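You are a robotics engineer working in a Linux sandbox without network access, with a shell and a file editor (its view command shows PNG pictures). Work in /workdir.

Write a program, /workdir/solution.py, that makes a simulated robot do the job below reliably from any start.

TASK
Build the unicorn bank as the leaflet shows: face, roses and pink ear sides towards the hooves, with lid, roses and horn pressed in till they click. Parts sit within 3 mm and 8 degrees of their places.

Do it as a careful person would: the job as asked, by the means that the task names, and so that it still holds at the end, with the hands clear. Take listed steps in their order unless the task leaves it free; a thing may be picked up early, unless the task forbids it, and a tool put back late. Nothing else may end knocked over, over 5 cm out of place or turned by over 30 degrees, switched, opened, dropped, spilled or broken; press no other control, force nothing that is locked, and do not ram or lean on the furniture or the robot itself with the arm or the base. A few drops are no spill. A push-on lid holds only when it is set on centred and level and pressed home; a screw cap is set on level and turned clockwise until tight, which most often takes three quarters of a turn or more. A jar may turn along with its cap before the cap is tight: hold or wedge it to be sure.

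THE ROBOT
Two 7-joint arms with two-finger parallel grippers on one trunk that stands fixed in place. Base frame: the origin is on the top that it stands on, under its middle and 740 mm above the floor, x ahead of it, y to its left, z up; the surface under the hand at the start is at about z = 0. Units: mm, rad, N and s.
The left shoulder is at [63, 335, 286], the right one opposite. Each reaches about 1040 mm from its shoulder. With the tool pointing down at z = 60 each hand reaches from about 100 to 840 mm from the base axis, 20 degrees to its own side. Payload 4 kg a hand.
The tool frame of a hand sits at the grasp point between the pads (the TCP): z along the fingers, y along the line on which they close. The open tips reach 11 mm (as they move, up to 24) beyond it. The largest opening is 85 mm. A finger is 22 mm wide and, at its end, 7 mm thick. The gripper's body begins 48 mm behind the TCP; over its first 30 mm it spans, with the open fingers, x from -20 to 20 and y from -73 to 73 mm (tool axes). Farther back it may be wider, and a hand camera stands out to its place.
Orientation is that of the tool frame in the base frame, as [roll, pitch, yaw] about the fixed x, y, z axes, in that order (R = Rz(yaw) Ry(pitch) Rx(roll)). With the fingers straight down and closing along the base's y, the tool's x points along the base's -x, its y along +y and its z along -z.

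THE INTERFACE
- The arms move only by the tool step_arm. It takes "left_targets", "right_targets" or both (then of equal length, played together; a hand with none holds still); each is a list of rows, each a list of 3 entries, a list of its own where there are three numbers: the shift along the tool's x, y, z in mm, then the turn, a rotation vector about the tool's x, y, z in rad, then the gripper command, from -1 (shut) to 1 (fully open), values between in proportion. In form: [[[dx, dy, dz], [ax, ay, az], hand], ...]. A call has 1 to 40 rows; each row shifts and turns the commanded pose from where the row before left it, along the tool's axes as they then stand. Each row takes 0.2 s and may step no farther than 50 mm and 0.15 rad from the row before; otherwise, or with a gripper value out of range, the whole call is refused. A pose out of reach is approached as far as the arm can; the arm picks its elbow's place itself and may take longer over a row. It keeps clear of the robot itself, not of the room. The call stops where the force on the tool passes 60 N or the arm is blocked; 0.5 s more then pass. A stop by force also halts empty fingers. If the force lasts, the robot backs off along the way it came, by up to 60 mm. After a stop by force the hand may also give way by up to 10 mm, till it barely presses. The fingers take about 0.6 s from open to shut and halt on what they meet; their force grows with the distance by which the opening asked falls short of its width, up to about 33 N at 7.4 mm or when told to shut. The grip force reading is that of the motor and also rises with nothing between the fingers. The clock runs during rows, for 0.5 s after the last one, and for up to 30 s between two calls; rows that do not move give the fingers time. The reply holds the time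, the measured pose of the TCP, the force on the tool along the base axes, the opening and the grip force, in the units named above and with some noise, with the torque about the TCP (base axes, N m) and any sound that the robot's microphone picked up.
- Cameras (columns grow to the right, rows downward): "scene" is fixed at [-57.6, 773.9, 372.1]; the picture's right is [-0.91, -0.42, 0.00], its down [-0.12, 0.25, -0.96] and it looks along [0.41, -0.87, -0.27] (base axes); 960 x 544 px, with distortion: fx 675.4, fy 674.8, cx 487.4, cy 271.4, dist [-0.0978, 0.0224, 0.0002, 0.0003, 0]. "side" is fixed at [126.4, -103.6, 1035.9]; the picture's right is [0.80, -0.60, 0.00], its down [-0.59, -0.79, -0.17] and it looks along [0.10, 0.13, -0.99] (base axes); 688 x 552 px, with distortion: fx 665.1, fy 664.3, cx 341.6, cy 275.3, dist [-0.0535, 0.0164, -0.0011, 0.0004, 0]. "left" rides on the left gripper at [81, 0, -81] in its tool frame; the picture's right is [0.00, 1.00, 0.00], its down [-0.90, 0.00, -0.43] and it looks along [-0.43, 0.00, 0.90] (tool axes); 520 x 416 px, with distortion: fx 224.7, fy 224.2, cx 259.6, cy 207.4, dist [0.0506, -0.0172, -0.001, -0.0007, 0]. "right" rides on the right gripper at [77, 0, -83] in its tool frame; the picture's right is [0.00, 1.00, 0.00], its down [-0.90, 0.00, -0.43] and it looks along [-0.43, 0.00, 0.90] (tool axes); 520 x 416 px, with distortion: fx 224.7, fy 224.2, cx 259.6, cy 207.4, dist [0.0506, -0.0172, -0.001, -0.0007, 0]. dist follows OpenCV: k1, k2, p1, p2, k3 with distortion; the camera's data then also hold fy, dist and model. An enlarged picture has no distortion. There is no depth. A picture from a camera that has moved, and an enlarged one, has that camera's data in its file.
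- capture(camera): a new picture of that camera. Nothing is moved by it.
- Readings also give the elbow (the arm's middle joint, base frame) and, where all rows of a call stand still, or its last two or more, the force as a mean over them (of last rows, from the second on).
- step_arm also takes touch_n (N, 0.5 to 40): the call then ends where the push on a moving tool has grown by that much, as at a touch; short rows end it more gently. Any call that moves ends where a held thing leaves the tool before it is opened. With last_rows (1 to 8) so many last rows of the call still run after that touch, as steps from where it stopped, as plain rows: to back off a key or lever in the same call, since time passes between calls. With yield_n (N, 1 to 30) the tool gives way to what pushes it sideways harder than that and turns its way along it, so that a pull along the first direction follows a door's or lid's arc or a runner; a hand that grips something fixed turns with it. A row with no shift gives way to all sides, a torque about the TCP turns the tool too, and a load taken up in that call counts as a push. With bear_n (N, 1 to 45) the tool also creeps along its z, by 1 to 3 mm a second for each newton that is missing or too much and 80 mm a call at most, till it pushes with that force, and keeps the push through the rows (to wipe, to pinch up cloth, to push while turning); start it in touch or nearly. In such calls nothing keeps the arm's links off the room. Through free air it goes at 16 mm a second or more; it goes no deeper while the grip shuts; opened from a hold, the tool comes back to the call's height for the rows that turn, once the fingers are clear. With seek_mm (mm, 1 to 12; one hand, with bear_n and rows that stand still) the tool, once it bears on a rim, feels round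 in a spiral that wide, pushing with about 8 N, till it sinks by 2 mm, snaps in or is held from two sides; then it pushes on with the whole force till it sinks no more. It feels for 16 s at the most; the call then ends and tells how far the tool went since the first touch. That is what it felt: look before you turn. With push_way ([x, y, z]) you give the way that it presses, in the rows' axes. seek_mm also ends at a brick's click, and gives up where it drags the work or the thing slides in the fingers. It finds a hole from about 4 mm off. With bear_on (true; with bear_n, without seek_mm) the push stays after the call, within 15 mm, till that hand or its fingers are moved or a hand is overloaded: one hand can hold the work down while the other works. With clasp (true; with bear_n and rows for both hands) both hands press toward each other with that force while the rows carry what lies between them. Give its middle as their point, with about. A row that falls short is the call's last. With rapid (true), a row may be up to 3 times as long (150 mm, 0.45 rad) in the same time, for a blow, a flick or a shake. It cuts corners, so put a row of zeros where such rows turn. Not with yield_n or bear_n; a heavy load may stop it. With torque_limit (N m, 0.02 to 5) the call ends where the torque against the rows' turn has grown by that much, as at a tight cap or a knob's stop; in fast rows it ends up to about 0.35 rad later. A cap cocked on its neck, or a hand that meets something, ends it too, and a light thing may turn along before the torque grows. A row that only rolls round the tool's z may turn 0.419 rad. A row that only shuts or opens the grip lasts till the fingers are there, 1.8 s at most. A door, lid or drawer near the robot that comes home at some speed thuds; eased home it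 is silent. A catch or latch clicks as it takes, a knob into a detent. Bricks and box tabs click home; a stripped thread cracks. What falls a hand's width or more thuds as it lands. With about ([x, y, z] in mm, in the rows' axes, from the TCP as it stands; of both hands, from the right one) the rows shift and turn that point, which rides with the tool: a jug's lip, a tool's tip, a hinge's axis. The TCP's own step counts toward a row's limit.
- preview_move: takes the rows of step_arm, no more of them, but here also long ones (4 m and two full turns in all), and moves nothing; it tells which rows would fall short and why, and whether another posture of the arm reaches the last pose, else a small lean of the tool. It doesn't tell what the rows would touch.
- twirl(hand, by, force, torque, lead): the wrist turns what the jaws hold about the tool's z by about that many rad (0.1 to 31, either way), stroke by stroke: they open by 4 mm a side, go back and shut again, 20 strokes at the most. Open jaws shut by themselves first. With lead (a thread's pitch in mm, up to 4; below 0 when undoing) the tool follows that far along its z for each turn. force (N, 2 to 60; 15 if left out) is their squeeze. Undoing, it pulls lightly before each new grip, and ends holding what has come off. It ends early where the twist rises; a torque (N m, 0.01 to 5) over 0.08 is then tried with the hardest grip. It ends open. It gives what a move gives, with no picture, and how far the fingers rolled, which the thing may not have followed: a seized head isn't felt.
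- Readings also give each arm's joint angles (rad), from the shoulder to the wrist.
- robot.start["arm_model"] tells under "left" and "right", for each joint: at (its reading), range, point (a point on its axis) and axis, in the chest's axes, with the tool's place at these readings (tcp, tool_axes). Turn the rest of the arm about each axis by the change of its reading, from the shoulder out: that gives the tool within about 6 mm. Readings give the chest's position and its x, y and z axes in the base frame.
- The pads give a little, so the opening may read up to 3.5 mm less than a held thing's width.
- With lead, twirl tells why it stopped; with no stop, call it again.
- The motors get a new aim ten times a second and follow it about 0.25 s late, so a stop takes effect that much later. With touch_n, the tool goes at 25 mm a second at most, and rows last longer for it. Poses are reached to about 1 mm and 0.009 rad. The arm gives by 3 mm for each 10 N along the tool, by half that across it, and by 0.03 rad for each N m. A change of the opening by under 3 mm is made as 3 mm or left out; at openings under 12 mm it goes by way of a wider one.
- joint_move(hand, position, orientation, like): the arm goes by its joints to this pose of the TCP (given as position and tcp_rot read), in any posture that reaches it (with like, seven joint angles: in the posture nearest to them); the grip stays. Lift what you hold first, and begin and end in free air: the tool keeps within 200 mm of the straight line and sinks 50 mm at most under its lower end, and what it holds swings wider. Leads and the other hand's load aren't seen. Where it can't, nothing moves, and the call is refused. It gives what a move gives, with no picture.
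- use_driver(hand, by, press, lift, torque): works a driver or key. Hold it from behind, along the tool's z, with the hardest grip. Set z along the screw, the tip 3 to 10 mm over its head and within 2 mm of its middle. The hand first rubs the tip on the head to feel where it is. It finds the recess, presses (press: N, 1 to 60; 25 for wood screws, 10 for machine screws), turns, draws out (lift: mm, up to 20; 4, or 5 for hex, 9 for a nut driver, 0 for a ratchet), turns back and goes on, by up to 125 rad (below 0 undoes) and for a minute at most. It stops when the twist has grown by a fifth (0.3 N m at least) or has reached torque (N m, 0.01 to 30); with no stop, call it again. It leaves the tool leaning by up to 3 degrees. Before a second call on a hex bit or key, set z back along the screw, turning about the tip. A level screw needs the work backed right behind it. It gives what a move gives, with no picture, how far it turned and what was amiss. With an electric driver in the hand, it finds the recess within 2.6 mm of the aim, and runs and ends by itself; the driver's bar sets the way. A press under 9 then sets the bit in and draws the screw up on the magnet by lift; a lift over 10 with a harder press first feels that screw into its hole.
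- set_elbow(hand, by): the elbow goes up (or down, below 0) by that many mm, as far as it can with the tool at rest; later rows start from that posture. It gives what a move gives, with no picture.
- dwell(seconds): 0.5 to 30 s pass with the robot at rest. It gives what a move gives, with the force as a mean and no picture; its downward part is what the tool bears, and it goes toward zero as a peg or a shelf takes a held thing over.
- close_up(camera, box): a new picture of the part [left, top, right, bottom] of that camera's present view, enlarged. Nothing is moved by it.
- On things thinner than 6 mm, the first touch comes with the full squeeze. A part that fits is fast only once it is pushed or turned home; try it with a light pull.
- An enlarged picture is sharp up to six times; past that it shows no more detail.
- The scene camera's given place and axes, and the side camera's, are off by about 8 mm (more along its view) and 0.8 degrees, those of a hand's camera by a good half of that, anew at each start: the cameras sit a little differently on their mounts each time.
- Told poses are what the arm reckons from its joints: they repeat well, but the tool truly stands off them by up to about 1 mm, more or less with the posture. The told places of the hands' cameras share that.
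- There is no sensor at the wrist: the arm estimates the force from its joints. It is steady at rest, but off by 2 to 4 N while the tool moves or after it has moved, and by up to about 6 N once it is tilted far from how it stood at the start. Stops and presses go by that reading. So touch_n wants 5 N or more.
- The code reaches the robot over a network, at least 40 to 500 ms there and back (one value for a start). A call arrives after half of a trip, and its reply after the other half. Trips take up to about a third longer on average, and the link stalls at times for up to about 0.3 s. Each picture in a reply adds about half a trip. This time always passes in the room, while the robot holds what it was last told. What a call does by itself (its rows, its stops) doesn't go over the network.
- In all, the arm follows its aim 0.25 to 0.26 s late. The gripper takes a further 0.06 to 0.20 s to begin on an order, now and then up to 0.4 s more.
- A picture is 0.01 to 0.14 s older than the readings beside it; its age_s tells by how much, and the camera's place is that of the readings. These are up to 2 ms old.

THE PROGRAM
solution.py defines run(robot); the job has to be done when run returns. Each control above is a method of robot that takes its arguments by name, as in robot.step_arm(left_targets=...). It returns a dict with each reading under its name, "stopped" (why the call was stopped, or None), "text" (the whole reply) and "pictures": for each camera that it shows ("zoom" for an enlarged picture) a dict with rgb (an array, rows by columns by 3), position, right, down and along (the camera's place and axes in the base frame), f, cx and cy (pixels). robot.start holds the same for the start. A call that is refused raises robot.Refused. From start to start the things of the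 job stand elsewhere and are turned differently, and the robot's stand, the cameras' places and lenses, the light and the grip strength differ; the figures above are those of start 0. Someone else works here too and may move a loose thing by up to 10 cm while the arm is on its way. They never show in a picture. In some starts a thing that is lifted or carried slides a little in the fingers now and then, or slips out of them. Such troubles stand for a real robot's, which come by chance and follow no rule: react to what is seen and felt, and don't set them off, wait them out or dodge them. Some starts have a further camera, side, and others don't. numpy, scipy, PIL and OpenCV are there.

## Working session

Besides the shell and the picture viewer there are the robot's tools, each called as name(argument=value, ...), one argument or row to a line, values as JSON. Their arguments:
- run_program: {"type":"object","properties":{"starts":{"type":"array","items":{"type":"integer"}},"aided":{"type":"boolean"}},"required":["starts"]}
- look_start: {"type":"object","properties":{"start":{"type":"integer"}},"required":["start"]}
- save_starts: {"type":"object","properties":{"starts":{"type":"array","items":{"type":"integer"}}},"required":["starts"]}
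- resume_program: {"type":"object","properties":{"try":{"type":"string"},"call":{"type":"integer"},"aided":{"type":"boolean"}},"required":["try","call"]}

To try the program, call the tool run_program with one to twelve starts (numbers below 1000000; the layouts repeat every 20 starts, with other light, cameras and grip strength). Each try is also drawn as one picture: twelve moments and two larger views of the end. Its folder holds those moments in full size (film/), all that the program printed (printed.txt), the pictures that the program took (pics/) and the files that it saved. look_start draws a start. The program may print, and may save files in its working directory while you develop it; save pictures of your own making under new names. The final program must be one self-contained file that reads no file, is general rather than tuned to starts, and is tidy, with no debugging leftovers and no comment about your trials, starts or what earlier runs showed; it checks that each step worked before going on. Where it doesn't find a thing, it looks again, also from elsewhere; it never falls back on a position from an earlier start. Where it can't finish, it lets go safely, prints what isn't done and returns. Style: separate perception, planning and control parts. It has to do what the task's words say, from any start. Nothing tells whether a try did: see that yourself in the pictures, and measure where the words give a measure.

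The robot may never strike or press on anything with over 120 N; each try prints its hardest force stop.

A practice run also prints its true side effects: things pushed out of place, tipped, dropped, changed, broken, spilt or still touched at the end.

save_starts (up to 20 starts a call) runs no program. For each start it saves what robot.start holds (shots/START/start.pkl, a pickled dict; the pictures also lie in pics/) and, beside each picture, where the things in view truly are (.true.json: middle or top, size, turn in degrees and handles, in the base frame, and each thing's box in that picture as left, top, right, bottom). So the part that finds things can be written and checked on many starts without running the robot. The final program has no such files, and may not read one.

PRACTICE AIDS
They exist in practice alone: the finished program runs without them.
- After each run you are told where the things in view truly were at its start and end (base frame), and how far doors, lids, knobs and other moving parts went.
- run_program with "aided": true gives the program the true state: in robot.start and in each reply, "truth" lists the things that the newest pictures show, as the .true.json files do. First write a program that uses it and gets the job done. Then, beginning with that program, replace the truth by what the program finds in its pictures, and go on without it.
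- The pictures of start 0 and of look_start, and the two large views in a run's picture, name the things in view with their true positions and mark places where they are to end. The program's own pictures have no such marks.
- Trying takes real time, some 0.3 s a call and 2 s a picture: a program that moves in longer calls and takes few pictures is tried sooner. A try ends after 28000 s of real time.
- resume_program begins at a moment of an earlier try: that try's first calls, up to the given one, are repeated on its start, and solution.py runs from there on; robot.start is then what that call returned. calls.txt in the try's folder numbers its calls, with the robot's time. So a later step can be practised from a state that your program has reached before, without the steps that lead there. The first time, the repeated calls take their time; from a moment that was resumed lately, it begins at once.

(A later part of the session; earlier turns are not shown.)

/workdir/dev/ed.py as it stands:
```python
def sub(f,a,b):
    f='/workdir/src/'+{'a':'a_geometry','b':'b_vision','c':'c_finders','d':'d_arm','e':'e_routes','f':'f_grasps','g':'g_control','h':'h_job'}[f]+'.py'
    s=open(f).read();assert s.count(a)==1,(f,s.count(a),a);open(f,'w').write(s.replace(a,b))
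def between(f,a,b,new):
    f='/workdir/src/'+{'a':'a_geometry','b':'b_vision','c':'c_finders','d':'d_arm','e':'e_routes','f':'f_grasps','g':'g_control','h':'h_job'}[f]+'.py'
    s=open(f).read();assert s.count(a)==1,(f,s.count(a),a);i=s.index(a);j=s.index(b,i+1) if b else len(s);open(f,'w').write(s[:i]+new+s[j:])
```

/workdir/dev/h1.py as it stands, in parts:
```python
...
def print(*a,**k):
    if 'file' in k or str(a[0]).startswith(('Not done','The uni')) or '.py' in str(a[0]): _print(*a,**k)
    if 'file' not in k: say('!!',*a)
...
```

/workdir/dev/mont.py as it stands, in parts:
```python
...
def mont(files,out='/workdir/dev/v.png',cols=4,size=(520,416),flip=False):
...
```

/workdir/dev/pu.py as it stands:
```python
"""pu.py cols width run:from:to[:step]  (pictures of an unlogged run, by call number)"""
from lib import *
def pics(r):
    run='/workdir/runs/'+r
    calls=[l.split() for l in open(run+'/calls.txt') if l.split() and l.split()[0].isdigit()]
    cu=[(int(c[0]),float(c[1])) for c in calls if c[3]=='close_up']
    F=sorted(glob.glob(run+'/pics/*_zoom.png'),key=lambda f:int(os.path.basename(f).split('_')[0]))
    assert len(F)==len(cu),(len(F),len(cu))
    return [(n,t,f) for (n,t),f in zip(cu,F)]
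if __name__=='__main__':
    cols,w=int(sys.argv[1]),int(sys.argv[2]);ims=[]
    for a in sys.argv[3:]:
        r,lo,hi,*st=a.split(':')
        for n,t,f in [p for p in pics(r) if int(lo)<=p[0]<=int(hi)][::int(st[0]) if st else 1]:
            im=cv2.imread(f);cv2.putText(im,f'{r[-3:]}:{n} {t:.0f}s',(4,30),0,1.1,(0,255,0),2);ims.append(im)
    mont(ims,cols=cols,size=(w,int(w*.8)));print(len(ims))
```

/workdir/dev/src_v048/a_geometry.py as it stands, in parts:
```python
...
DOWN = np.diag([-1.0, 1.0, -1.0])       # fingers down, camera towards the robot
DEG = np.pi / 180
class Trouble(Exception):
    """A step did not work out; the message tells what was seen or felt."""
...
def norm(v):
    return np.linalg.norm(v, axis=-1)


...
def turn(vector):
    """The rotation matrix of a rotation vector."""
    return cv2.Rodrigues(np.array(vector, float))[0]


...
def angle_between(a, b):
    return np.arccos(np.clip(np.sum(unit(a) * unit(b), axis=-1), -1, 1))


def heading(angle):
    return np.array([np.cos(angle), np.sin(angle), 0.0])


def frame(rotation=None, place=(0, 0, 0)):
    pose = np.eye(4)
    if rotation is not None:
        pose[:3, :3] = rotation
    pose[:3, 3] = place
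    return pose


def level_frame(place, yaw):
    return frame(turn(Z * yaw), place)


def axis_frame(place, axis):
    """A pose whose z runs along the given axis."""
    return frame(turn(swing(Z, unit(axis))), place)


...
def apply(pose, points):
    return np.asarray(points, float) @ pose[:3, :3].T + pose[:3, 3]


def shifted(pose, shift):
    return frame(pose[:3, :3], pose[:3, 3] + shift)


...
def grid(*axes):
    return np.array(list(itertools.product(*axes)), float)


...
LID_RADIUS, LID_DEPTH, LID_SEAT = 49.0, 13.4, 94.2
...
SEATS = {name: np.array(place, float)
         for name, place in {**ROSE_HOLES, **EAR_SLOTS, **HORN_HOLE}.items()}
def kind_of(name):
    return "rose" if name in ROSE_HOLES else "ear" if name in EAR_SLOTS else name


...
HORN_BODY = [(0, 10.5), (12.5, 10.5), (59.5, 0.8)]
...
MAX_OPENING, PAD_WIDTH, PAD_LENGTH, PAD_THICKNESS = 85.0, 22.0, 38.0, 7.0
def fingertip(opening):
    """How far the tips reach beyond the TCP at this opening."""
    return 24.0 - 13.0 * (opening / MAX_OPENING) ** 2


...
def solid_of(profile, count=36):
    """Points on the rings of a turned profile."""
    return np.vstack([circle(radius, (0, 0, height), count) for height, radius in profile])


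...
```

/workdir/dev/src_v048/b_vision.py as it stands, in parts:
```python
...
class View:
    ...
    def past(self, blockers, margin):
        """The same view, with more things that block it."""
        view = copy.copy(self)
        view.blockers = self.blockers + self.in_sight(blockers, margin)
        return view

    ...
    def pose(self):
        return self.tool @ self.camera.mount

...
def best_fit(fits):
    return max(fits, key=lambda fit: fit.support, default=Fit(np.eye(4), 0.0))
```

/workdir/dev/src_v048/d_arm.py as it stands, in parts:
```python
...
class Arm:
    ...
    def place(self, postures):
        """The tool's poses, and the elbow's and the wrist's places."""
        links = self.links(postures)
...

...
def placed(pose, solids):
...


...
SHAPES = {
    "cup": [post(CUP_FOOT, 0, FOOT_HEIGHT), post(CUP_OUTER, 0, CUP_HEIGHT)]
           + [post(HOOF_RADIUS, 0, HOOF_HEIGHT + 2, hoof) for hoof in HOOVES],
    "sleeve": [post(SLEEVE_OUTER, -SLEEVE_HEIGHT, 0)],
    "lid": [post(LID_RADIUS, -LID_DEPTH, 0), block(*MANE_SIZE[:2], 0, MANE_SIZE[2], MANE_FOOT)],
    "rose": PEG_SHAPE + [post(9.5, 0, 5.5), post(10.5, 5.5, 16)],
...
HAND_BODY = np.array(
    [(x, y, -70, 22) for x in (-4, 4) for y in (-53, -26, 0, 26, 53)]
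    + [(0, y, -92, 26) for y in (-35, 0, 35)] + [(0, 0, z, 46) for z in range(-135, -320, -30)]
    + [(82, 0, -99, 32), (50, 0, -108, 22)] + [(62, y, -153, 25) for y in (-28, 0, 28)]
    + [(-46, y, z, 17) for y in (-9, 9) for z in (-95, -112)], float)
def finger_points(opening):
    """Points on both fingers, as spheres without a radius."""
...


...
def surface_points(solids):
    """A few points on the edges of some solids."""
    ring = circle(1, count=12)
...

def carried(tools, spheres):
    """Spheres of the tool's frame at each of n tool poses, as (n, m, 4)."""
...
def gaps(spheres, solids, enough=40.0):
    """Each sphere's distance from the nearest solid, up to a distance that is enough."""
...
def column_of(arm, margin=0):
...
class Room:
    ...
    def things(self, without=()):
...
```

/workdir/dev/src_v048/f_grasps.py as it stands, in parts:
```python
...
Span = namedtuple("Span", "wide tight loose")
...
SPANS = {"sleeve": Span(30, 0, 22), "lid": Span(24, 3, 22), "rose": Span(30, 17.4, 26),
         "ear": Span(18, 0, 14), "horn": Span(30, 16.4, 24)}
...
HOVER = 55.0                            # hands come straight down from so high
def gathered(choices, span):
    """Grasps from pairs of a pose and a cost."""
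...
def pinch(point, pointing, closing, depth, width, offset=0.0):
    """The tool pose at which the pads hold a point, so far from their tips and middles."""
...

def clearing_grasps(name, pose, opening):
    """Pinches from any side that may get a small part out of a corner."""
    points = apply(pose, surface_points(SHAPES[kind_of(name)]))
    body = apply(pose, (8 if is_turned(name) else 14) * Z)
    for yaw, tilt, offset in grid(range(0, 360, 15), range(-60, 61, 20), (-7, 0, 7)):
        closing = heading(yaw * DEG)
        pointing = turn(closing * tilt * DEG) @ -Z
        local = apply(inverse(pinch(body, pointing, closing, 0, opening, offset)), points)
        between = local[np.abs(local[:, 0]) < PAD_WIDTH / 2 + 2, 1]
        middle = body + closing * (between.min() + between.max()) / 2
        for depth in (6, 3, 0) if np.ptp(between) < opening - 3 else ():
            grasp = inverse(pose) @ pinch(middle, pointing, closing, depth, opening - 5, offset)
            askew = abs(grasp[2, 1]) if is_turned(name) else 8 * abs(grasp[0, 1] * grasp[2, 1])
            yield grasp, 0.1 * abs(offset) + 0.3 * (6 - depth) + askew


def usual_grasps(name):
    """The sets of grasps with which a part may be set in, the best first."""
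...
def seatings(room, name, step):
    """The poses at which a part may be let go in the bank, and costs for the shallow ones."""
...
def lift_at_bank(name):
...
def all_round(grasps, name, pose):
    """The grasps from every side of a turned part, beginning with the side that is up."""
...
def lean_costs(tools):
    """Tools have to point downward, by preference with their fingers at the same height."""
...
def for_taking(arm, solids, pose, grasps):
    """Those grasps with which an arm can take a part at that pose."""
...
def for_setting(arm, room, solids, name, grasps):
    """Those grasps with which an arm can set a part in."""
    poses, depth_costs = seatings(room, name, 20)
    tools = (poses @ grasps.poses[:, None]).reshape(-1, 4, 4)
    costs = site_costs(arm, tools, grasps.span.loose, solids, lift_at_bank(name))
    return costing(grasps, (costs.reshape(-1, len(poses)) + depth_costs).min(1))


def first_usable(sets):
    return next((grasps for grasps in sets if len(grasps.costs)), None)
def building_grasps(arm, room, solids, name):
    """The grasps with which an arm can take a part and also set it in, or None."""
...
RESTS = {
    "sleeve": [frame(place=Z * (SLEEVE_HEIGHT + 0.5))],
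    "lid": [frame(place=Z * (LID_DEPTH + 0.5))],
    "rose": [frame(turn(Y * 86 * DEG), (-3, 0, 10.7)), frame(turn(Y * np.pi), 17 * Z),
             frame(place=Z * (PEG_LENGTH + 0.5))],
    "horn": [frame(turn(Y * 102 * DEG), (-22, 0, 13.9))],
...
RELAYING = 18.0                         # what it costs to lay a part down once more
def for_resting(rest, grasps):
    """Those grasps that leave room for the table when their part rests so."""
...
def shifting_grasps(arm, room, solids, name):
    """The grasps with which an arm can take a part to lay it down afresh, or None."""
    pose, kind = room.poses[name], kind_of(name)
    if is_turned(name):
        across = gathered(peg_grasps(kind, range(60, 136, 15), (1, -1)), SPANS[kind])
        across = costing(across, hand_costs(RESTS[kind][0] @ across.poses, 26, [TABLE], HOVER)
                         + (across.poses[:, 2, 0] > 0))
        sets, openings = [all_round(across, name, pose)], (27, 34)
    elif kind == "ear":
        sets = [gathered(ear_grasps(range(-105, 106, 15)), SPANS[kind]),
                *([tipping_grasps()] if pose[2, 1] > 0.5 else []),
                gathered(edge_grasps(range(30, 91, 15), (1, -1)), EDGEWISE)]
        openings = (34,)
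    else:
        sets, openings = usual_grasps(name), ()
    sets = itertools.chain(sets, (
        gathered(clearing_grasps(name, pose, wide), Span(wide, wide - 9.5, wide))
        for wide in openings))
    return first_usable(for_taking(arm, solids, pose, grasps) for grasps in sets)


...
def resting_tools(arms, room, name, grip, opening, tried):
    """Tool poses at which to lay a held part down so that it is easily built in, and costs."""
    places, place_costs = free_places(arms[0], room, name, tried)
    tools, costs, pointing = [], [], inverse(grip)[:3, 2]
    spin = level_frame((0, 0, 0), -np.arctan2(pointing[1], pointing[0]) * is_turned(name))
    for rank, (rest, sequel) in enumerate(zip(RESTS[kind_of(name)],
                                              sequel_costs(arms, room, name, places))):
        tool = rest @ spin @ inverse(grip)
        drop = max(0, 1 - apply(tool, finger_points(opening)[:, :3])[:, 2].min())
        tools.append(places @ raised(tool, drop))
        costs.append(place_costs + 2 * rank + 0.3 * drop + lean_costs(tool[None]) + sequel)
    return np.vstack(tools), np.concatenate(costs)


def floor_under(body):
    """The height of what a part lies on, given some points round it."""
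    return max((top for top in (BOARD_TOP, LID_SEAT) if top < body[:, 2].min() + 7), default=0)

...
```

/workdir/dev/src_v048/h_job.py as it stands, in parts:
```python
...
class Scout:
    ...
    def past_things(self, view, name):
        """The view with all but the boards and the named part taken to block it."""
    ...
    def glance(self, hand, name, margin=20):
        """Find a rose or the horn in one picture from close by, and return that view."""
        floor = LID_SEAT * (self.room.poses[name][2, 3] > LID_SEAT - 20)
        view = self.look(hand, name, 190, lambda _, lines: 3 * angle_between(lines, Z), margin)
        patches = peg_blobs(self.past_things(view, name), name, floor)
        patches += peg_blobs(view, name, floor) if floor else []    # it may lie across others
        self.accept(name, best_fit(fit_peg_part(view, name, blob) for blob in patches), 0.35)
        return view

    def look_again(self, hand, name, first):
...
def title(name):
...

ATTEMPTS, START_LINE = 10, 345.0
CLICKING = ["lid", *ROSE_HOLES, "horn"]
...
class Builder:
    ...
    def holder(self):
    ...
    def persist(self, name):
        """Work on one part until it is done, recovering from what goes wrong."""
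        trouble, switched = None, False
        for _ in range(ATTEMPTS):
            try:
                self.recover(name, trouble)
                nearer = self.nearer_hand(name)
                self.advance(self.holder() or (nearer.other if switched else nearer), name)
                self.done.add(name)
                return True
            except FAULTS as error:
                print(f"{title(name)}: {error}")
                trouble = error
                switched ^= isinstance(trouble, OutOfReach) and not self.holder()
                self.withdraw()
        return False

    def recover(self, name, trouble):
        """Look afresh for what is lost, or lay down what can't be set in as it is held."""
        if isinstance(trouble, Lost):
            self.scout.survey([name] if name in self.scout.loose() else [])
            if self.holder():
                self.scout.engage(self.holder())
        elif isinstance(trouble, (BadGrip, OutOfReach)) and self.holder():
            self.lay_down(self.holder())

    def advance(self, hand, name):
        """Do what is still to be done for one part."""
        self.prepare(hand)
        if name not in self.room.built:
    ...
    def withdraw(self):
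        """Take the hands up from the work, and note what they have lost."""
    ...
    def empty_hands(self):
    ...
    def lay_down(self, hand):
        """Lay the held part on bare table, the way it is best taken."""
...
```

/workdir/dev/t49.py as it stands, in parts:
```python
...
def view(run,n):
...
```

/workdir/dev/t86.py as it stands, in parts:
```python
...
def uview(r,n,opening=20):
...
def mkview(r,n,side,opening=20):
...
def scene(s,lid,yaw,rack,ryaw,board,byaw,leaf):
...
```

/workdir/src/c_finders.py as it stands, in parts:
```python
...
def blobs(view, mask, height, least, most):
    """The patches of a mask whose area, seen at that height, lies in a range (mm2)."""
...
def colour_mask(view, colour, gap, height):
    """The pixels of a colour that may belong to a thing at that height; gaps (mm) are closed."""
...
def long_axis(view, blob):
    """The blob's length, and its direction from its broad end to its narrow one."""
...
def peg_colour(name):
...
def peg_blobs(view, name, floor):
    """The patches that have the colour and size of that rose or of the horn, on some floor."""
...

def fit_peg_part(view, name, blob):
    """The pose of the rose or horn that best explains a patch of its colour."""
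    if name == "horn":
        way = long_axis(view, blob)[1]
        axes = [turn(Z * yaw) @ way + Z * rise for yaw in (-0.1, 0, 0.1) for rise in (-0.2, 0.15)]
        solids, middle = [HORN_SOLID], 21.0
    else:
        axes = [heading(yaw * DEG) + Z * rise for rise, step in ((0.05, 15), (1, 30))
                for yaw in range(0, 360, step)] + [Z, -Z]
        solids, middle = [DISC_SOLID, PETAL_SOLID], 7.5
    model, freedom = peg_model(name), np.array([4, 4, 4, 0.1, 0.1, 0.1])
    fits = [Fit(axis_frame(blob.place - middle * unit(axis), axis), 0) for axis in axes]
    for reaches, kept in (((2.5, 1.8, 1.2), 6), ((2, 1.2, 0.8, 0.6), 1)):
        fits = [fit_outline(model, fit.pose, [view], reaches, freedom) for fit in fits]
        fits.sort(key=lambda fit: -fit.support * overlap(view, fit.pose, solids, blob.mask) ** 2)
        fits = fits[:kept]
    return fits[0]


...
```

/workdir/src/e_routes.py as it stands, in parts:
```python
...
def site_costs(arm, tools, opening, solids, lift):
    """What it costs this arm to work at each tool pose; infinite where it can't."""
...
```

```bash
cd /workdir/dev && cat > t87.py <<'EOF'
from t86 import *
room,arms=scene(125,(271,-57),-84,(256,-254),-95,(238,182),-93,(418,-34));arm=arms[1]
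solids=room.solids(['horn'])+column_of(arms[0],15)
names=['table','t1','t2','t3','t4','w1','w2','w3','w4']+[k for k,p in room.poses.items() for _ in SHAPES[kind_of(k)]]+['col']
G=next(usual_grasps('horn'));t=time.time();F=for_setting(arm,room,solids,'horn',G);print(time.time()-t)
R=for_resting(RESTS['horn'][0],F)
poses,dc=seatings(room,'horn',10)
for g,c in sorted(zip(R.poses,R.costs),key=lambda x:x[1])[:16]:
    out=[]
    for dz,dx,rot in((0,0,0),(1.5,0,0),(-1.5,0,0),(0,1.5,0),(0,0,3),(0,0,-3)):
        gg=shifted(g,(dx,0,-dz))@frame(turn(Y*rot*DEG));out.append(int(np.isfinite(site_costs(arm,poses@gg,24,solids,lift_at_bank('horn'))).sum()))
    cs=site_costs(arm,poses@g,24,solids,lift_at_bank('horn'));tool=(poses@g)[cs.argmin()]
    def worst(sp):
        d=[gaps(carried(tool[None],sp),[s],10).min() for s in solids];return names[int(np.argmin(d))],round(min(d),1)
    print((g[:3,3]+g[:3,2]*fingertip(19)).round(1),round(np.degrees(angle_between(g[:3,2],-Z))),round(c,1),out,'body',worst(HAND_BODY),'fingers',worst(finger_points(24)),tool[:3,2].round(2))
EOF
python3 t87.py
```

```text
13.529239654541016
[-2.5  0.  21. ] 40 6.4 [15, 10, 20, 11, 18, 10] body ('table', np.float64(10.0)) fingers ('left ear', np.float64(3.9)) [ 0.62 -0.16 -0.77]
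[-1.  0. 21.] 40 6.5 [11, 9, 13, 13, 9, 8] body ('table', np.float64(10.0)) fingers ('left ear', np.float64(2.5)) [ 0.62 -0.16 -0.77]
[-1.  0. 19.] 40 6.7 [9, 8, 9, 9, 7, 6] body ('table', np.float64(10.0)) fingers ('left ear', np.float64(2.5)) [ 0.62 -0.16 -0.77]
[-2.5  0.  19. ] 40 6.8 [10, 7, 11, 9, 12, 7] body ('table', np.float64(10.0)) fingers ('yellow', np.float64(3.4)) [ 0.62 -0.16 -0.77]
[-1.  0. 23.] 40 6.8 [13, 11, 28, 17, 13, 11] body ('table', np.float64(10.0)) fingers ('left ear', np.float64(2.5)) [ 0.62 -0.16 -0.77]
[-1.  0. 17.] 40 7.0 [7, 5, 8, 9, 5, 6] body ('table', np.float64(10.0)) fingers ('yellow', np.float64(1.5)) [ 0.62 -0.16 -0.77]
[ 0.5  0.  15. ] 40 7.1 [7, 5, 9, 4, 6, 6] body ('table', np.float64(10.0)) fingers ('left ear', np.float64(0.4)) [ 0.62 -0.16 -0.77]
[ 0.5  0.  13. ] 40 7.1 [5, 3, 7, 2, 4, 5] body ('table', np.float64(10.0)) fingers ('left ear', np.float64(0.4)) [ 0.62 -0.16 -0.77]
[-2.5  0.  17. ] 40 7.2 [5, 3, 7, 7, 8, 5] body ('table', np.float64(10.0)) fingers ('yellow', np.float64(1.6)) [ 0.62 -0.16 -0.77]
[ 0.5  0.  17. ] 40 7.2 [9, 7, 9, 6, 7, 6] body ('table', np.float64(10.0)) fingers ('left ear', np.float64(0.9)) [ 0.62 -0.16 -0.77]
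[-1.  0. 15.] 50 7.3 [3, 3, 3, 0, 4, 0] body ('table', np.float64(10.0)) fingers ('left ear', np.float64(0.1)) [ 0.7  -0.31 -0.64]
[-1.  0. 13.] 50 7.5 [2, 1, 3, 0, 2, 0] body ('table', np.float64(10.0)) fingers ('left ear', np.float64(0.1)) [ 0.7  -0.31 -0.64]
[-1.  0. 17.] 50 7.5 [3, 3, 3, 0, 6, 0] body ('table', np.float64(10.0)) fingers ('left ear', np.float64(0.1)) [ 0.7  -0.31 -0.64]
[ 0.5  0.  19. ] 40 7.6 [9, 9, 11, 7, 8, 6] body ('table', np.float64(10.0)) fingers ('yellow', np.float64(3.2)) [ 0.64 -0.04 -0.77]
[-1.  0. 11.] 50 7.7 [1, 0, 2, 0, 1, 0] body ('table', np.float64(10.0)) fingers ('left ear', np.float64(0.1)) [ 0.7  -0.31 -0.64]
[-1.  0. 19.] 50 7.7 [3, 3, 4, 0, 6, 0] body ('table', np.float64(10.0)) fingers ('left ear', np.float64(0.1)) [ 0.7  -0.31 -0.64]
```

```bash
cd /workdir/dev && cat > t88.py <<'EOF'
from t86 import *
def pp(T): return f'{T[:3,3].round(1)} axis {T[:3,2].round(2)}'
room,arms=scene(128,(319,157),-112,(325,-55),-90,(313,392),-65,(520,177))
v=mkview('049_start128',382,'left',30)
fl=LID_SEAT
for lab,w in (('all',v.past(map(boxes_of,room.things(['board','rack'])),3)),('none',v),('rose',v.past(map(boxes_of,placed(room.poses['yellow'],SHAPES['rose'])),1))):
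    m=colour_mask(w,'yellow',6,fl+4)
    for b in blobs(w,m,fl+14,50,5000):
        t=time.time();f=fit_peg_part(v,'horn',b);print(lab,round(b.area),round(long_axis(v,b)[0]),b.place.round(),pp(f.pose),round(f.support,2),apply(f.pose,24.25*Z).round(),f'{time.time()-t:.1f}')
    cv2.imwrite(f'm_{lab}.png',m*255)
mont([cv2.imread(f'm_{l}.png') for l in('all','none','rose')]+[np.clip(v.rgb[...,::-1],0,255).astype(np.uint8)],cols=4,size=(320,256))
EOF
python3 t88.py; sed -n 195,259p ../src/a_geometry.py
```

```text
all 410 29 [311. 159. 108.] [330.9 161.2 108.1] axis [-0.93 -0.19 -0.32] 0.19 [308. 157. 100.] 0.2
none 1036 63 [296. 156. 108.] [280.5 156.4 117.5] axis [ 0.99  0.1  -0.12] 0.12 [304. 159. 114.] 0.2
rose 765 63 [299. 160. 108.] [317.2 158.   98.2] axis [-0.81  0.11  0.58] 0.63 [298. 161. 112.] 0.2
    return kind_of(name) in ("rose", "horn")


# For each kind of part: the height of its middle, and the radius of a ball round it.
EXTENTS = {"cup": (45, 95), "sleeve": (-35, 75), "lid": (0, 62), "rose": (3, 24), "ear": (14, 34),
           "horn": (22, 44)}


def middle_of(name, pose):
    return apply(pose, EXTENTS[kind_of(name)][0] * Z)


# Roses and horn: origin where the peg meets the body.  Profiles are (height, radius).
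PEG_LENGTH = 11.0
PEG = [(-11, 1.85), (-10, 2.8), (0, 2.8)]
ROSE_DISC = [(0, 9.5), (5.5, 9.5)]
ROSE_PETALS = [(5.5, 6.8), (13.5, 9.5), (16, 5.0)]
HORN_BODY = [(0, 10.5), (12.5, 10.5), (59.5, 0.8)]

# Ear: origin where the tab meets the body.  Outlines are (half width, height).
EAR_THICKNESS, EAR_TAB = 4.0, (10.8, 12.0)
EAR_OUTLINE = [(10.1, 0), (12.3, 10.7), (10.15, 22.6), (5.0, 33), (0, 39.5)]
EAR_PINK = [(0.633 * width, 4.7 + 0.73 * height) for width, height in EAR_OUTLINE]

# Parts boards: origin in the middle, on the table.  One of them carries the racks.
BOARD_SIZE, BOARD_TOP, RACK_TOP = 200.0, 9.0, 21.0
RACK_HOLES = np.array([(-60, -50, 0), (-15, -50, 0), (30, -50, 0), (60, 40, 0)]) + Z * RACK_TOP
EAR_STANDS = {"left ear": np.array([-55, 40, 21.0]), "right ear": np.array([0, 40, 21.0])}
RACK_BLOCKS = [((118, 28, 0, RACK_TOP), (-15, -50, 0)), ((28, 28, 0, RACK_TOP), (60, 40, 0)),
               ((30, 17, 0, 18), (0, 40, 0)), ((30, 17, 0, 18), (-55, 40, 0))]

# Leaflet: origin in the middle of its lower edge, y away from the reader.
LEAFLET_WIDTH, LEAFLET_LENGTH, LEAFLET_SLOPE = 420.0, 297.0, 63 * DEG

# Gripper, in its tool frame.
MAX_OPENING, PAD_WIDTH, PAD_LENGTH, PAD_THICKNESS = 85.0, 22.0, 38.0, 7.0


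def fingertip(opening):
    """How far the tips reach beyond the TCP at this opening."""
    return 24.0 - 13.0 * (opening / MAX_OPENING) ** 2


def finger_boxes(opening):
    """The fingers and the palm, as (low corner, high corner) in the tool frame."""
    tip, gap = fingertip(opening), opening / 2
    one_side = [((-11, gap, tip - PAD_LENGTH), (11, gap + PAD_THICKNESS, tip)),
                ((-7.5, gap + 5, tip - PAD_LENGTH), (7.5, gap + 13, tip - 7)),
                ((-15, gap, tip - 60), (15, gap + 30, tip - PAD_LENGTH))]
    boxes = [np.array(box, float) for box in one_side]
    boxes += [np.sort(box * [1, -1, 1], axis=0) for box in boxes]
    return boxes + [np.array([(-19.0, -66, -100), (19, 66, -48)])]


def solid_of(profile, count=36):
    """Points on the rings of a turned profile."""
    return np.vstack([circle(radius, (0, 0, height), count) for height, radius in profile])


def mirrored(outline, y):
    """The closed loop of a symmetric flat outline, in the plane at that y."""
    half = np.array([(width, y, height) for width, height in outline], float)
    return np.vstack([half, half[-2::-1] * [-1, 1, 1]])
```

View /workdir/dev/v.png

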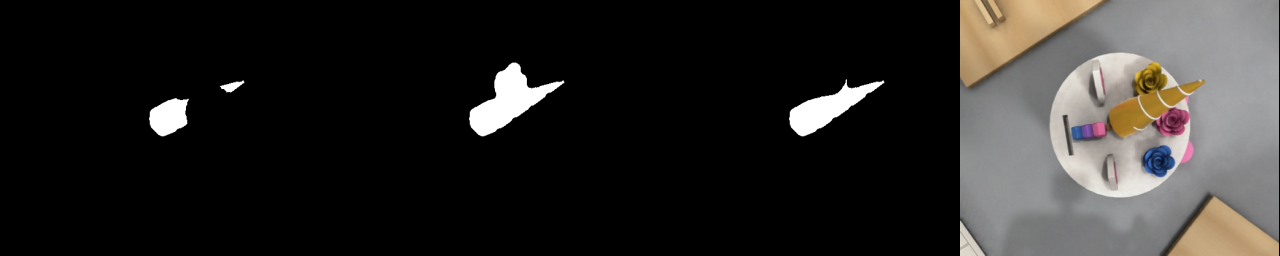

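```bash
cd /workdir && cp -r src dev/src_v049 && cd dev && python3 - <<'EOF'
from ed import *
sub('c','''def fit_peg_part(view, name, blob):
''','''def horn_on_lid(view, lid):
    """The patch of a horn that has fallen on the lid, where it may lie across the yellow rose."""
    rose = placed(lid @ frame(place=SEATS["yellow"]), SHAPES["rose"])
    mask = colour_mask(view.past(map(boxes_of, rose), 1), *peg_colour("horn"), LID_SEAT + 4)
    pieces = [blob.mask for blob in blobs(view, mask, LID_SEAT + 20, 25, 1600)
              if norm((blob.place - lid[:3, 3])[:2]) < LID_RADIUS + 25]
    whole = np.zeros_like(mask)
    if pieces:
        cv2.fillConvexPoly(whole, cv2.convexHull(cv2.findNonZero(np.uint8(sum(pieces)))), 1)
    return blobs(view, whole, LID_SEAT + 20, 200, 1600)


def fit_peg_part(view, name, blob):
''')
sub('c','''        axes = [turn(Z * yaw) @ way + Z * rise for yaw in (-0.1, 0, 0.1) for rise in (-0.2, 0.15)]
        solids''','''        axes = [turn(Z * yaw) @ way + Z * rise for yaw in (-0.1, 0, 0.1) for rise in (-0.2, 0.15)]
        if blob.place[2] > LID_SEAT:    # there it may lean on the other parts, or stand
            axes += [side * way + Z * rise for side in (1, -1) for rise in (0.4, 0.7, 1.5)] + [Z]
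        solids''')
sub('h','''        patches = peg_blobs(self.past_things(view, name), name, floor)
        patches += peg_blobs(view, name, floor) if floor else []    # it may lie across others
''','''        patches = peg_blobs(self.past_things(view, name), name, floor)
        if floor:                       # it may lie across other parts
            patches += horn_on_lid(view, self.room.poses["lid"]) if name == "horn" else \\
                peg_blobs(view, name, floor)
''')
EOF
cat > t89.py <<'EOF'
from t86 import *
def pp(T): return f'{T[:3,3].round(1)} axis {T[:3,2].round(2)}'
for s,args,ns,side in ((128,((319,157),-112,(325,-55),-90,(313,392),-65,(520,177)),None,'left'),(125,((271,-57),-84,(256,-254),-95,(238,182),-93,(418,-34)),None,'right')):
    room,arms=scene(s,*args);r=f'049_start{s}';k=0
    for n,t,f in pics(r):
        if n<(380 if s==128 else 582): continue
        d=uview(r,n)
        if d['f']<420: continue
        v=mkview(r,n,side,40)
        B=horn_on_lid(v,room.poses['lid']);f=best_fit(fit_peg_part(v,'horn',b) for b in B)
        print(s,n,[round(b.area) for b in B],pp(f.pose),round(f.support,2),apply(f.pose,24.25*Z).round(),round(np.degrees(angle_between(v.eye-room.poses['lid'][:3,3],Z))));k+=1
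        if k>6: break
EOF
python3 t89.py
```

```text
128 382 [856] [317.3 158.   98. ] axis [-0.81  0.11  0.57] 0.66 [298. 161. 112.] 5
128 419 [845] [317.3 157.9  98. ] axis [-0.81  0.11  0.57] 0.65 [298. 161. 112.] 5
128 456 [859] [317.3 157.9  97.3] axis [-0.82  0.11  0.56] 0.68 [297. 161. 111.] 4
128 494 [854] [313.4 157.8  91.6] axis [-0.77  0.11  0.63] 0.61 [295. 160. 107.] 5
128 519 [596] [326.8 151.3  93.3] axis [-0.86  0.1   0.5 ] 0.5 [306. 154. 105.] 25
128 533 [850] [317.3 157.9  98.6] axis [-0.81  0.11  0.58] 0.66 [298. 161. 113.] 4
128 571 [861] [313.3 157.9  91.2] axis [-0.77  0.11  0.63] 0.6 [295. 161. 106.] 5
125 583 [690] [258.6 -61.4  99.8] axis [ 0.72 -0.31  0.62] 0.69 [276. -69. 115.] 4
125 585 [680] [257.3 -60.9  95.1] axis [ 0.76 -0.32  0.56] 0.61 [276. -69. 109.] 7
125 587 [773] [260.4 -63.6 100.6] axis [ 0.79 -0.55  0.29] 0.51 [280. -77. 108.] 36
125 591 [719] [262.5 -59.4  98.6] axis [ 0.77 -0.34  0.54] 0.59 [281. -68. 112.] 5
125 593 [842] [259.7 -62.5 107.9] axis [ 0.91 -0.21  0.37] 0.38 [282. -68. 117.] 38
125 598 [676] [258.1 -61.1  96.9] axis [ 0.75 -0.32  0.58] 0.62 [276. -69. 111.] 7
125 600 [776] [259.7 -62.1 101.7] axis [ 0.75 -0.35  0.55] 0.72 [278. -71. 115.] 35
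```

```bash
cd /workdir/dev && cat > t90.py <<'EOF'
from t86 import *
def clear2(name,pose,opening,height):
    points = apply(pose, surface_points(SHAPES[kind_of(name)]))
    body = apply(pose, height * Z)
    axis=apply(pose,solid_of([(h,np.interp(h,*np.transpose(HORN_BODY))) for h in np.arange(0,60,3)],12))
    for yaw, tilt, offset in grid(range(0, 360, 15), range(-60, 61, 20), (-7, 0, 7)):
        closing = heading(yaw * DEG)
        pointing = turn(closing * tilt * DEG) @ -Z
        local = apply(inverse(pinch(body, pointing, closing, 0, opening, offset)), points)
        between = local[np.abs(local[:, 0]) < PAD_WIDTH / 2 + 2, 1]
        middle = body + closing * (between.min() + between.max()) / 2
        for depth in (6, 3, 0) if np.ptp(between) < opening - 3 else ():
            grasp = inverse(pose) @ pinch(middle, pointing, closing, depth, opening - 5, offset)
            yield grasp, 0.1 * abs(offset) + 0.3 * (6 - depth) + abs(grasp[2, 1])
def high(slants,heights,wide):
    for slant,side,height,reach in grid(slants,(1,-1),heights,(1,4)):
        yield pinch(height*Z+reach*X,turn(Y*-slant*DEG)@-Z,side*Y,0,19.0),0.05*height-0.2*reach
for s,args,P in ((128,((319,157),-112,(325,-55),-90,(313,392),-65,(520,177)),axis_frame(np.array([316.5,153.5,101]),np.array([-.81,.11,.57]))),(125,((271,-57),-84,(256,-254),-95,(238,182),-93,(418,-34)),axis_frame(np.array([260,-60,101.]),np.array([.74,-.33,.59])))):
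    room,arms=scene(s,*args);room.poses['horn']=P
    for a in (0,1):
        arm=arms[a];solids=room.solids(['horn'])+column_of(arms[1-a],15)
        t=time.time();b=building_grasps(arm,room,solids,'horn');g=shifting_grasps(arm,room,solids,'horn');print(s,a,'build',b and len(b.costs),'shift',g and (len(g.costs),g.span),f'{time.time()-t:.0f}s')
        for wide in (30,22,16):
            G=for_taking(arm,solids,P,all_round(gathered(high(range(15,106,15),range(22,47,6),wide),Span(wide,0,wide)),'horn',P))
            print('  wide',wide,len(G.costs),[(round((g[:3,3]+g[:3,2]*23)[2]),round(np.degrees(angle_between(g[:3,2],-Z))),round(c,1)) for g,c in sorted(zip(G.poses,G.costs),key=lambda x:x[1])[:5]])
EOF
python3 t90.py
```

```text
128 0 build 41 shift (52, Span(wide=30, tight=16.4, loose=24)) 30s
  wide 30 384 [(28, 60, np.float64(2.2)), (28, 60, np.float64(2.2)), (34, 75, np.float64(2.3)), (34, 60, np.float64(2.3)), (34, 60, np.float64(2.4))]
  wide 22 394 [(28, 60, np.float64(2.3)), (28, 60, np.float64(2.3)), (34, 60, np.float64(2.3)), (34, 75, np.float64(2.3)), (34, 60, np.float64(2.4))]
  wide 16 430 [(28, 60, np.float64(2.3)), (34, 60, np.float64(2.4)), (28, 60, np.float64(2.4)), (34, 75, np.float64(2.4)), (34, 60, np.float64(2.4))]
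128 1 build 82 shift (52, Span(wide=30, tight=16.4, loose=24)) 20s
  wide 30 566 [(28, 60, np.float64(1.9)), (28, 60, np.float64(1.9)), (34, 60, np.float64(2.0)), (34, 60, np.float64(2.0)), (34, 45, np.float64(2.0))]
  wide 22 572 [(28, 60, np.float64(1.9)), (28, 60, np.float64(1.9)), (34, 60, np.float64(2.0)), (34, 60, np.float64(2.0)), (34, 45, np.float64(2.1))]
  wide 16 604 [(28, 60, np.float64(2.0)), (28, 60, np.float64(2.0)), (34, 60, np.float64(2.0)), (34, 60, np.float64(2.0)), (34, 45, np.float64(2.1))]
125 0 build None shift None 25s
  wide 30 52 [(46, 45, np.float64(5.2)), (46, 45, np.float64(5.2)), (46, 30, np.float64(5.2)), (46, 30, np.float64(5.2)), (46, 60, np.float64(5.5))]
  wide 22 44 [(28, 45, np.float64(5.5)), (28, 45, np.float64(5.5)), (46, 45, np.float64(5.7)), (46, 45, np.float64(5.7)), (46, 45, np.float64(5.8))]
  wide 16 56 [(46, 30, np.float64(5.5)), (46, 30, np.float64(5.5)), (46, 45, np.float64(5.6)), (46, 45, np.float64(5.6)), (46, 45, np.float64(5.6))]
125 1 build None shift None 25s
  wide 30 78 [(46, 15, np.float64(4.4)), (46, 15, np.float64(4.4)), (46, 15, np.float64(4.4)), (46, 15, np.float64(4.4)), (46, 30, np.float64(4.6))]
  wide 22 70 [(46, 15, np.float64(4.3)), (46, 15, np.float64(4.3)), (46, 15, np.float64(4.4)), (46, 15, np.float64(4.4)), (46, 30, np.float64(4.7))]
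  wide 16 78 [(46, 15, np.float64(4.3)), (46, 15, np.float64(4.3)), (46, 15, np.float64(4.4)), (46, 15, np.float64(4.5)), (46, 30, np.float64(4.7))]
```

```bash
cd /workdir/dev && python3 - <<'EOF'
from ed import *
sub('f','''def clearing_grasps(name, pose, opening):
''','''def tip_grasps():
    """Pinches on the horn's thin end, for when it leans between other things."""
    for slant, side, height in grid(range(15, 106, 15), (1, -1), range(22, 47, 4)):
        pointing = turn(Y * -slant * DEG) @ -Z
        yield pinch(height * Z + 4 * X, pointing, side * Y, 0, 19.0), 0.15 * height


def clearing_grasps(name, pose, opening):
''')
sub('f','''        sets, openings = [all_round(across, name, pose)], (27, 34)
''','''        sets, openings = [all_round(across, name, pose)], (27, 34)
        if name == "horn" and pose[2, 2] > 0:
            sets.append(all_round(gathered(tip_grasps(), SPANS[kind]), name, pose))
''')
sub('f','''    costs = site_costs(arm, tools, grasps.span.loose, solids, lift_at_bank(name))
''','''    costs = site_costs(arm, tools, grasps.span.loose, solids, lift_at_bank(name))
    if name == "horn":                  # among all the others, it needs some room to spare
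        fingers = carried(tools[np.isfinite(costs)], finger_points(grasps.span.loose))
        costs[np.isfinite(costs)] += 4 * (gaps(fingers, solids, 2).min(1) < 1)
''')
sub('f','''        costs.append(place_costs + 2 * rank + 0.3 * drop + lean_costs(tool[None]) + sequel)
''','''        costs.append(place_costs + 2 * rank + 0.3 * drop + lean_costs(tool[None]) + sequel)
    if name in SEATS:                   # failing those, it is set straight down and may topple
        body = apply(frame(DOWN) @ grip, surface_points(SHAPES[kind_of(name)]))
        height = 1 + max(-body[:, 2].min(), fingertip(opening))
        tools.append(places @ frame(DOWN, height * Z - body.mean(0) * [1, 1, 0]))
        costs.append(place_costs + 3 * RELAYING)
''')
sub('h','''ATTEMPTS, START_LINE = 10, 345.0''','''ATTEMPTS, START_LINE = 14, 345.0''')
sub('h','''                    self.lay_down(self.holder())
                self.withdraw()
''','''                    self.lay_down(self.holder())
                self.withdraw()
        if self.holder():
            raise Trouble(f"the {title(self.holder().held)} can't be laid down")
''')
sub('h','''        self.withdraw()
        self.empty_hands()
        for hand in self.rig.hands:
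''','''        self.withdraw()
        with contextlib.suppress(Trouble):
            self.empty_hands()
        for hand in self.rig.hands:
''')
EOF
cat > t91.py <<'EOF'
from t86 import *
def pp(T): return f'{T[:3,3].round(1)} axis {T[:3,2].round(2)}'
room,arms=scene(125,(271,-57),-84,(256,-254),-95,(238,182),-93,(418,-34));arm=arms[1];arms=arms[::-1]
solids=room.solids(['horn'])+column_of(arms[1],15)
def rest(g,wide=30):
    tools,costs=resting_tools(arms,room,'horn',inverse(g),wide);c=costs+site_costs(arm,tools,wide,solids,HOVER);i=c.argmin();return np.isfinite(c).sum(),round(c[i],1),pp(tools[i]@inverse(g)),round(np.degrees(angle_between(tools[i][:3,2],-Z)))
_rt=resting_tools;resting_tools=lambda *a:_rt(*a,[])
room.poses['horn']=axis_frame(np.array([260,-60,101.]),np.array([.74,-.33,.59]))
G=shifting_grasps(arm,room,solids,'horn');g=G.poses[G.costs.argmin()];print(len(G.costs),(g[:3,3]+g[:3,2]*23).round(),np.degrees(angle_between(g[:3,2],-Z)),rest(g))
for sl in(30,36,41,50): print(sl,rest(pinch(22*Z-2.5*X,turn(Y*-sl*DEG)@-Z,Y,0,19.0)))
room.poses['horn']=level_frame((430,-400,0),0)@RESTS['horn'][0]
t=time.time();G=building_grasps(arm,room,solids,'horn');print(time.time()-t,[((g[:3,3]+g[:3,2]*23).round(),round(np.degrees(angle_between(g[:3,2],-Z))),round(c,1)) for g,c in sorted(zip(G.poses,G.costs),key=lambda x:x[1])[:6]])
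EOF
python3 t91.py; cat x13.py | head -40
```

```text
50 [ 4.  2. 42.] 14.999999999999996 (np.int64(227), np.float64(57.6), '[ 447.  -344.7   12.3] axis [ 0.13 -0.22  0.97]', 0)
30 (np.int64(243), np.float64(57.6), '[ 444.1 -360.2   11.9] axis [0.25 0.43 0.87]', 0)
36 (np.int64(250), np.float64(15.0), '[ 380.  -477.    13.9] axis [ 0.    0.98 -0.21]', 66)
41 (np.int64(267), np.float64(12.8), '[ 380.  -477.    13.9] axis [ 0.    0.98 -0.21]', 61)
50 (np.int64(282), np.float64(12.7), '[ 380.  -477.    13.9] axis [ 0.    0.98 -0.21]', 52)
DROP=['left ear','right ear']
RNG=[None];LEAN=[-20,-10,0,10,20]
_fol=Hand.follow
def follow(self,route,goal):
    if self.held in DROP:
        DROP.remove(self.held)
        RNG[0]=RNG[0] or np.random.default_rng(int(abs(self.pose[0,3])*1000))
        a=self.posture;far=distance(self.arm.place(route[0])[0],self.pose);f=min(1,RNG[0].uniform(10,130)/max(far,1))
        self.swing_to(a+(route[0]-a)*f)
        if LEAN: self.move(self.aim@frame(turn(X*RNG[0].choice(LEAN)*DEG)))
        say('DROP',self.held,(self.pose@self.grip)[:3,3].round())
        o=self.asked;self.set_opening(self.opening+14);self.rest(3);self.set_opening(o)
        raise Trouble('dropped')
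    return _fol(self,route,goal)
Hand.follow=followTraceback (most recent call last):
  File "/workdir/dev/t91.py", line 12, in <module>
    t=time.time();G=building_grasps(arm,room,solids,'horn');print(time.time()-t,[((g[:3,3]+g[:3,2]*23).round(),round(np.degrees(angle_between(g[:3,2],-Z))),round(c,1)) for g,c in sorted(zip(G.poses,G.costs),key=lambda x:x[1])[:6]])
                                                                                                                                                                                              ^^^^^^^
AttributeError: 'NoneType' object has no attribute 'poses'
```

```bash
cd /workdir && ls && ls dev | head -150 && wc -l src/*.py && diff -rq src dev/src_v049
```

```text
dev
pics
runs
shots
solution.py
src
start0
trace.txt
base.py
build.py
cal0.py
cal17.npy
calfit17.pkl
calfit9.pkl
e50.py
e51.py
ears.pkl
ed.py
eg.py
er.sh
h0.py
h1.py
held.pkl
leaf.py
lib.py
m0.png
m1.png
m_all.png
m_none.png
m_rose.png
meas.py
meas2.py
mont.py
mv.py
o1.txt
ortho.py
peeks.pkl
pk.py
pu.py
pv.py
route.py
route2.py
rs.sh
src_v032
src_v036
src_v037
src_v046
src_v048
src_v049
st.sh
t1.py
t10.py
t11.py
t12.py
t13.py
t14.py
t15.py
t16.py
t17.py
t18.py
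t19.py
t2.py
t20.py
t21.py
t22.py
t23.py
t3.py
t30.py
t31.py
t32.py
t33.py
t34.py
t35.py
t36.py
t4.py
t40.py
t41.py
t42.py
t43.py
t44.py
t45.py
t46.py
t47.py
t48.py
t49.py
t5.py
t50.py
t51.py
t52.py
t53.py
t54.py
t55.py
t56.py
t57.py
t58.py
t59.py
t6.py
t60.py
t61.py
t62.py
t63.py
t64.py
t65.py
t66.py
t67.py
t68.py
t69.py
t7.py
t70.py
t71.py
t8.py
t80.py
t81.py
t82.py
t83.out
t83.py
t84.py
t85.py
t86.py
t87.py
t88.py
t89.py
t9.py
t90.py
t91.py
tr.sh
truths.py
v.png
v2.png
x1.py
x10.py
x11.py
x12.py
x13.py
x14.py
x15.py
x16.py
x17.py
x18.py
x2.py
x3.py
x4.py
x5.py
x6.py
x7.py
x8.py
x9.py
x_rs.py
   259 src/a_geometry.py
   271 src/b_vision.py
   640 src/c_finders.py
   274 src/d_arm.py
   182 src/e_routes.py
   445 src/f_grasps.py
   213 src/g_control.py
   690 src/h_job.py
  2974 total
Files src/c_finders.py and dev/src_v049/c_finders.py differ
Files src/f_grasps.py and dev/src_v049/f_grasps.py differ
Files src/h_job.py and dev/src_v049/h_job.py differ
```

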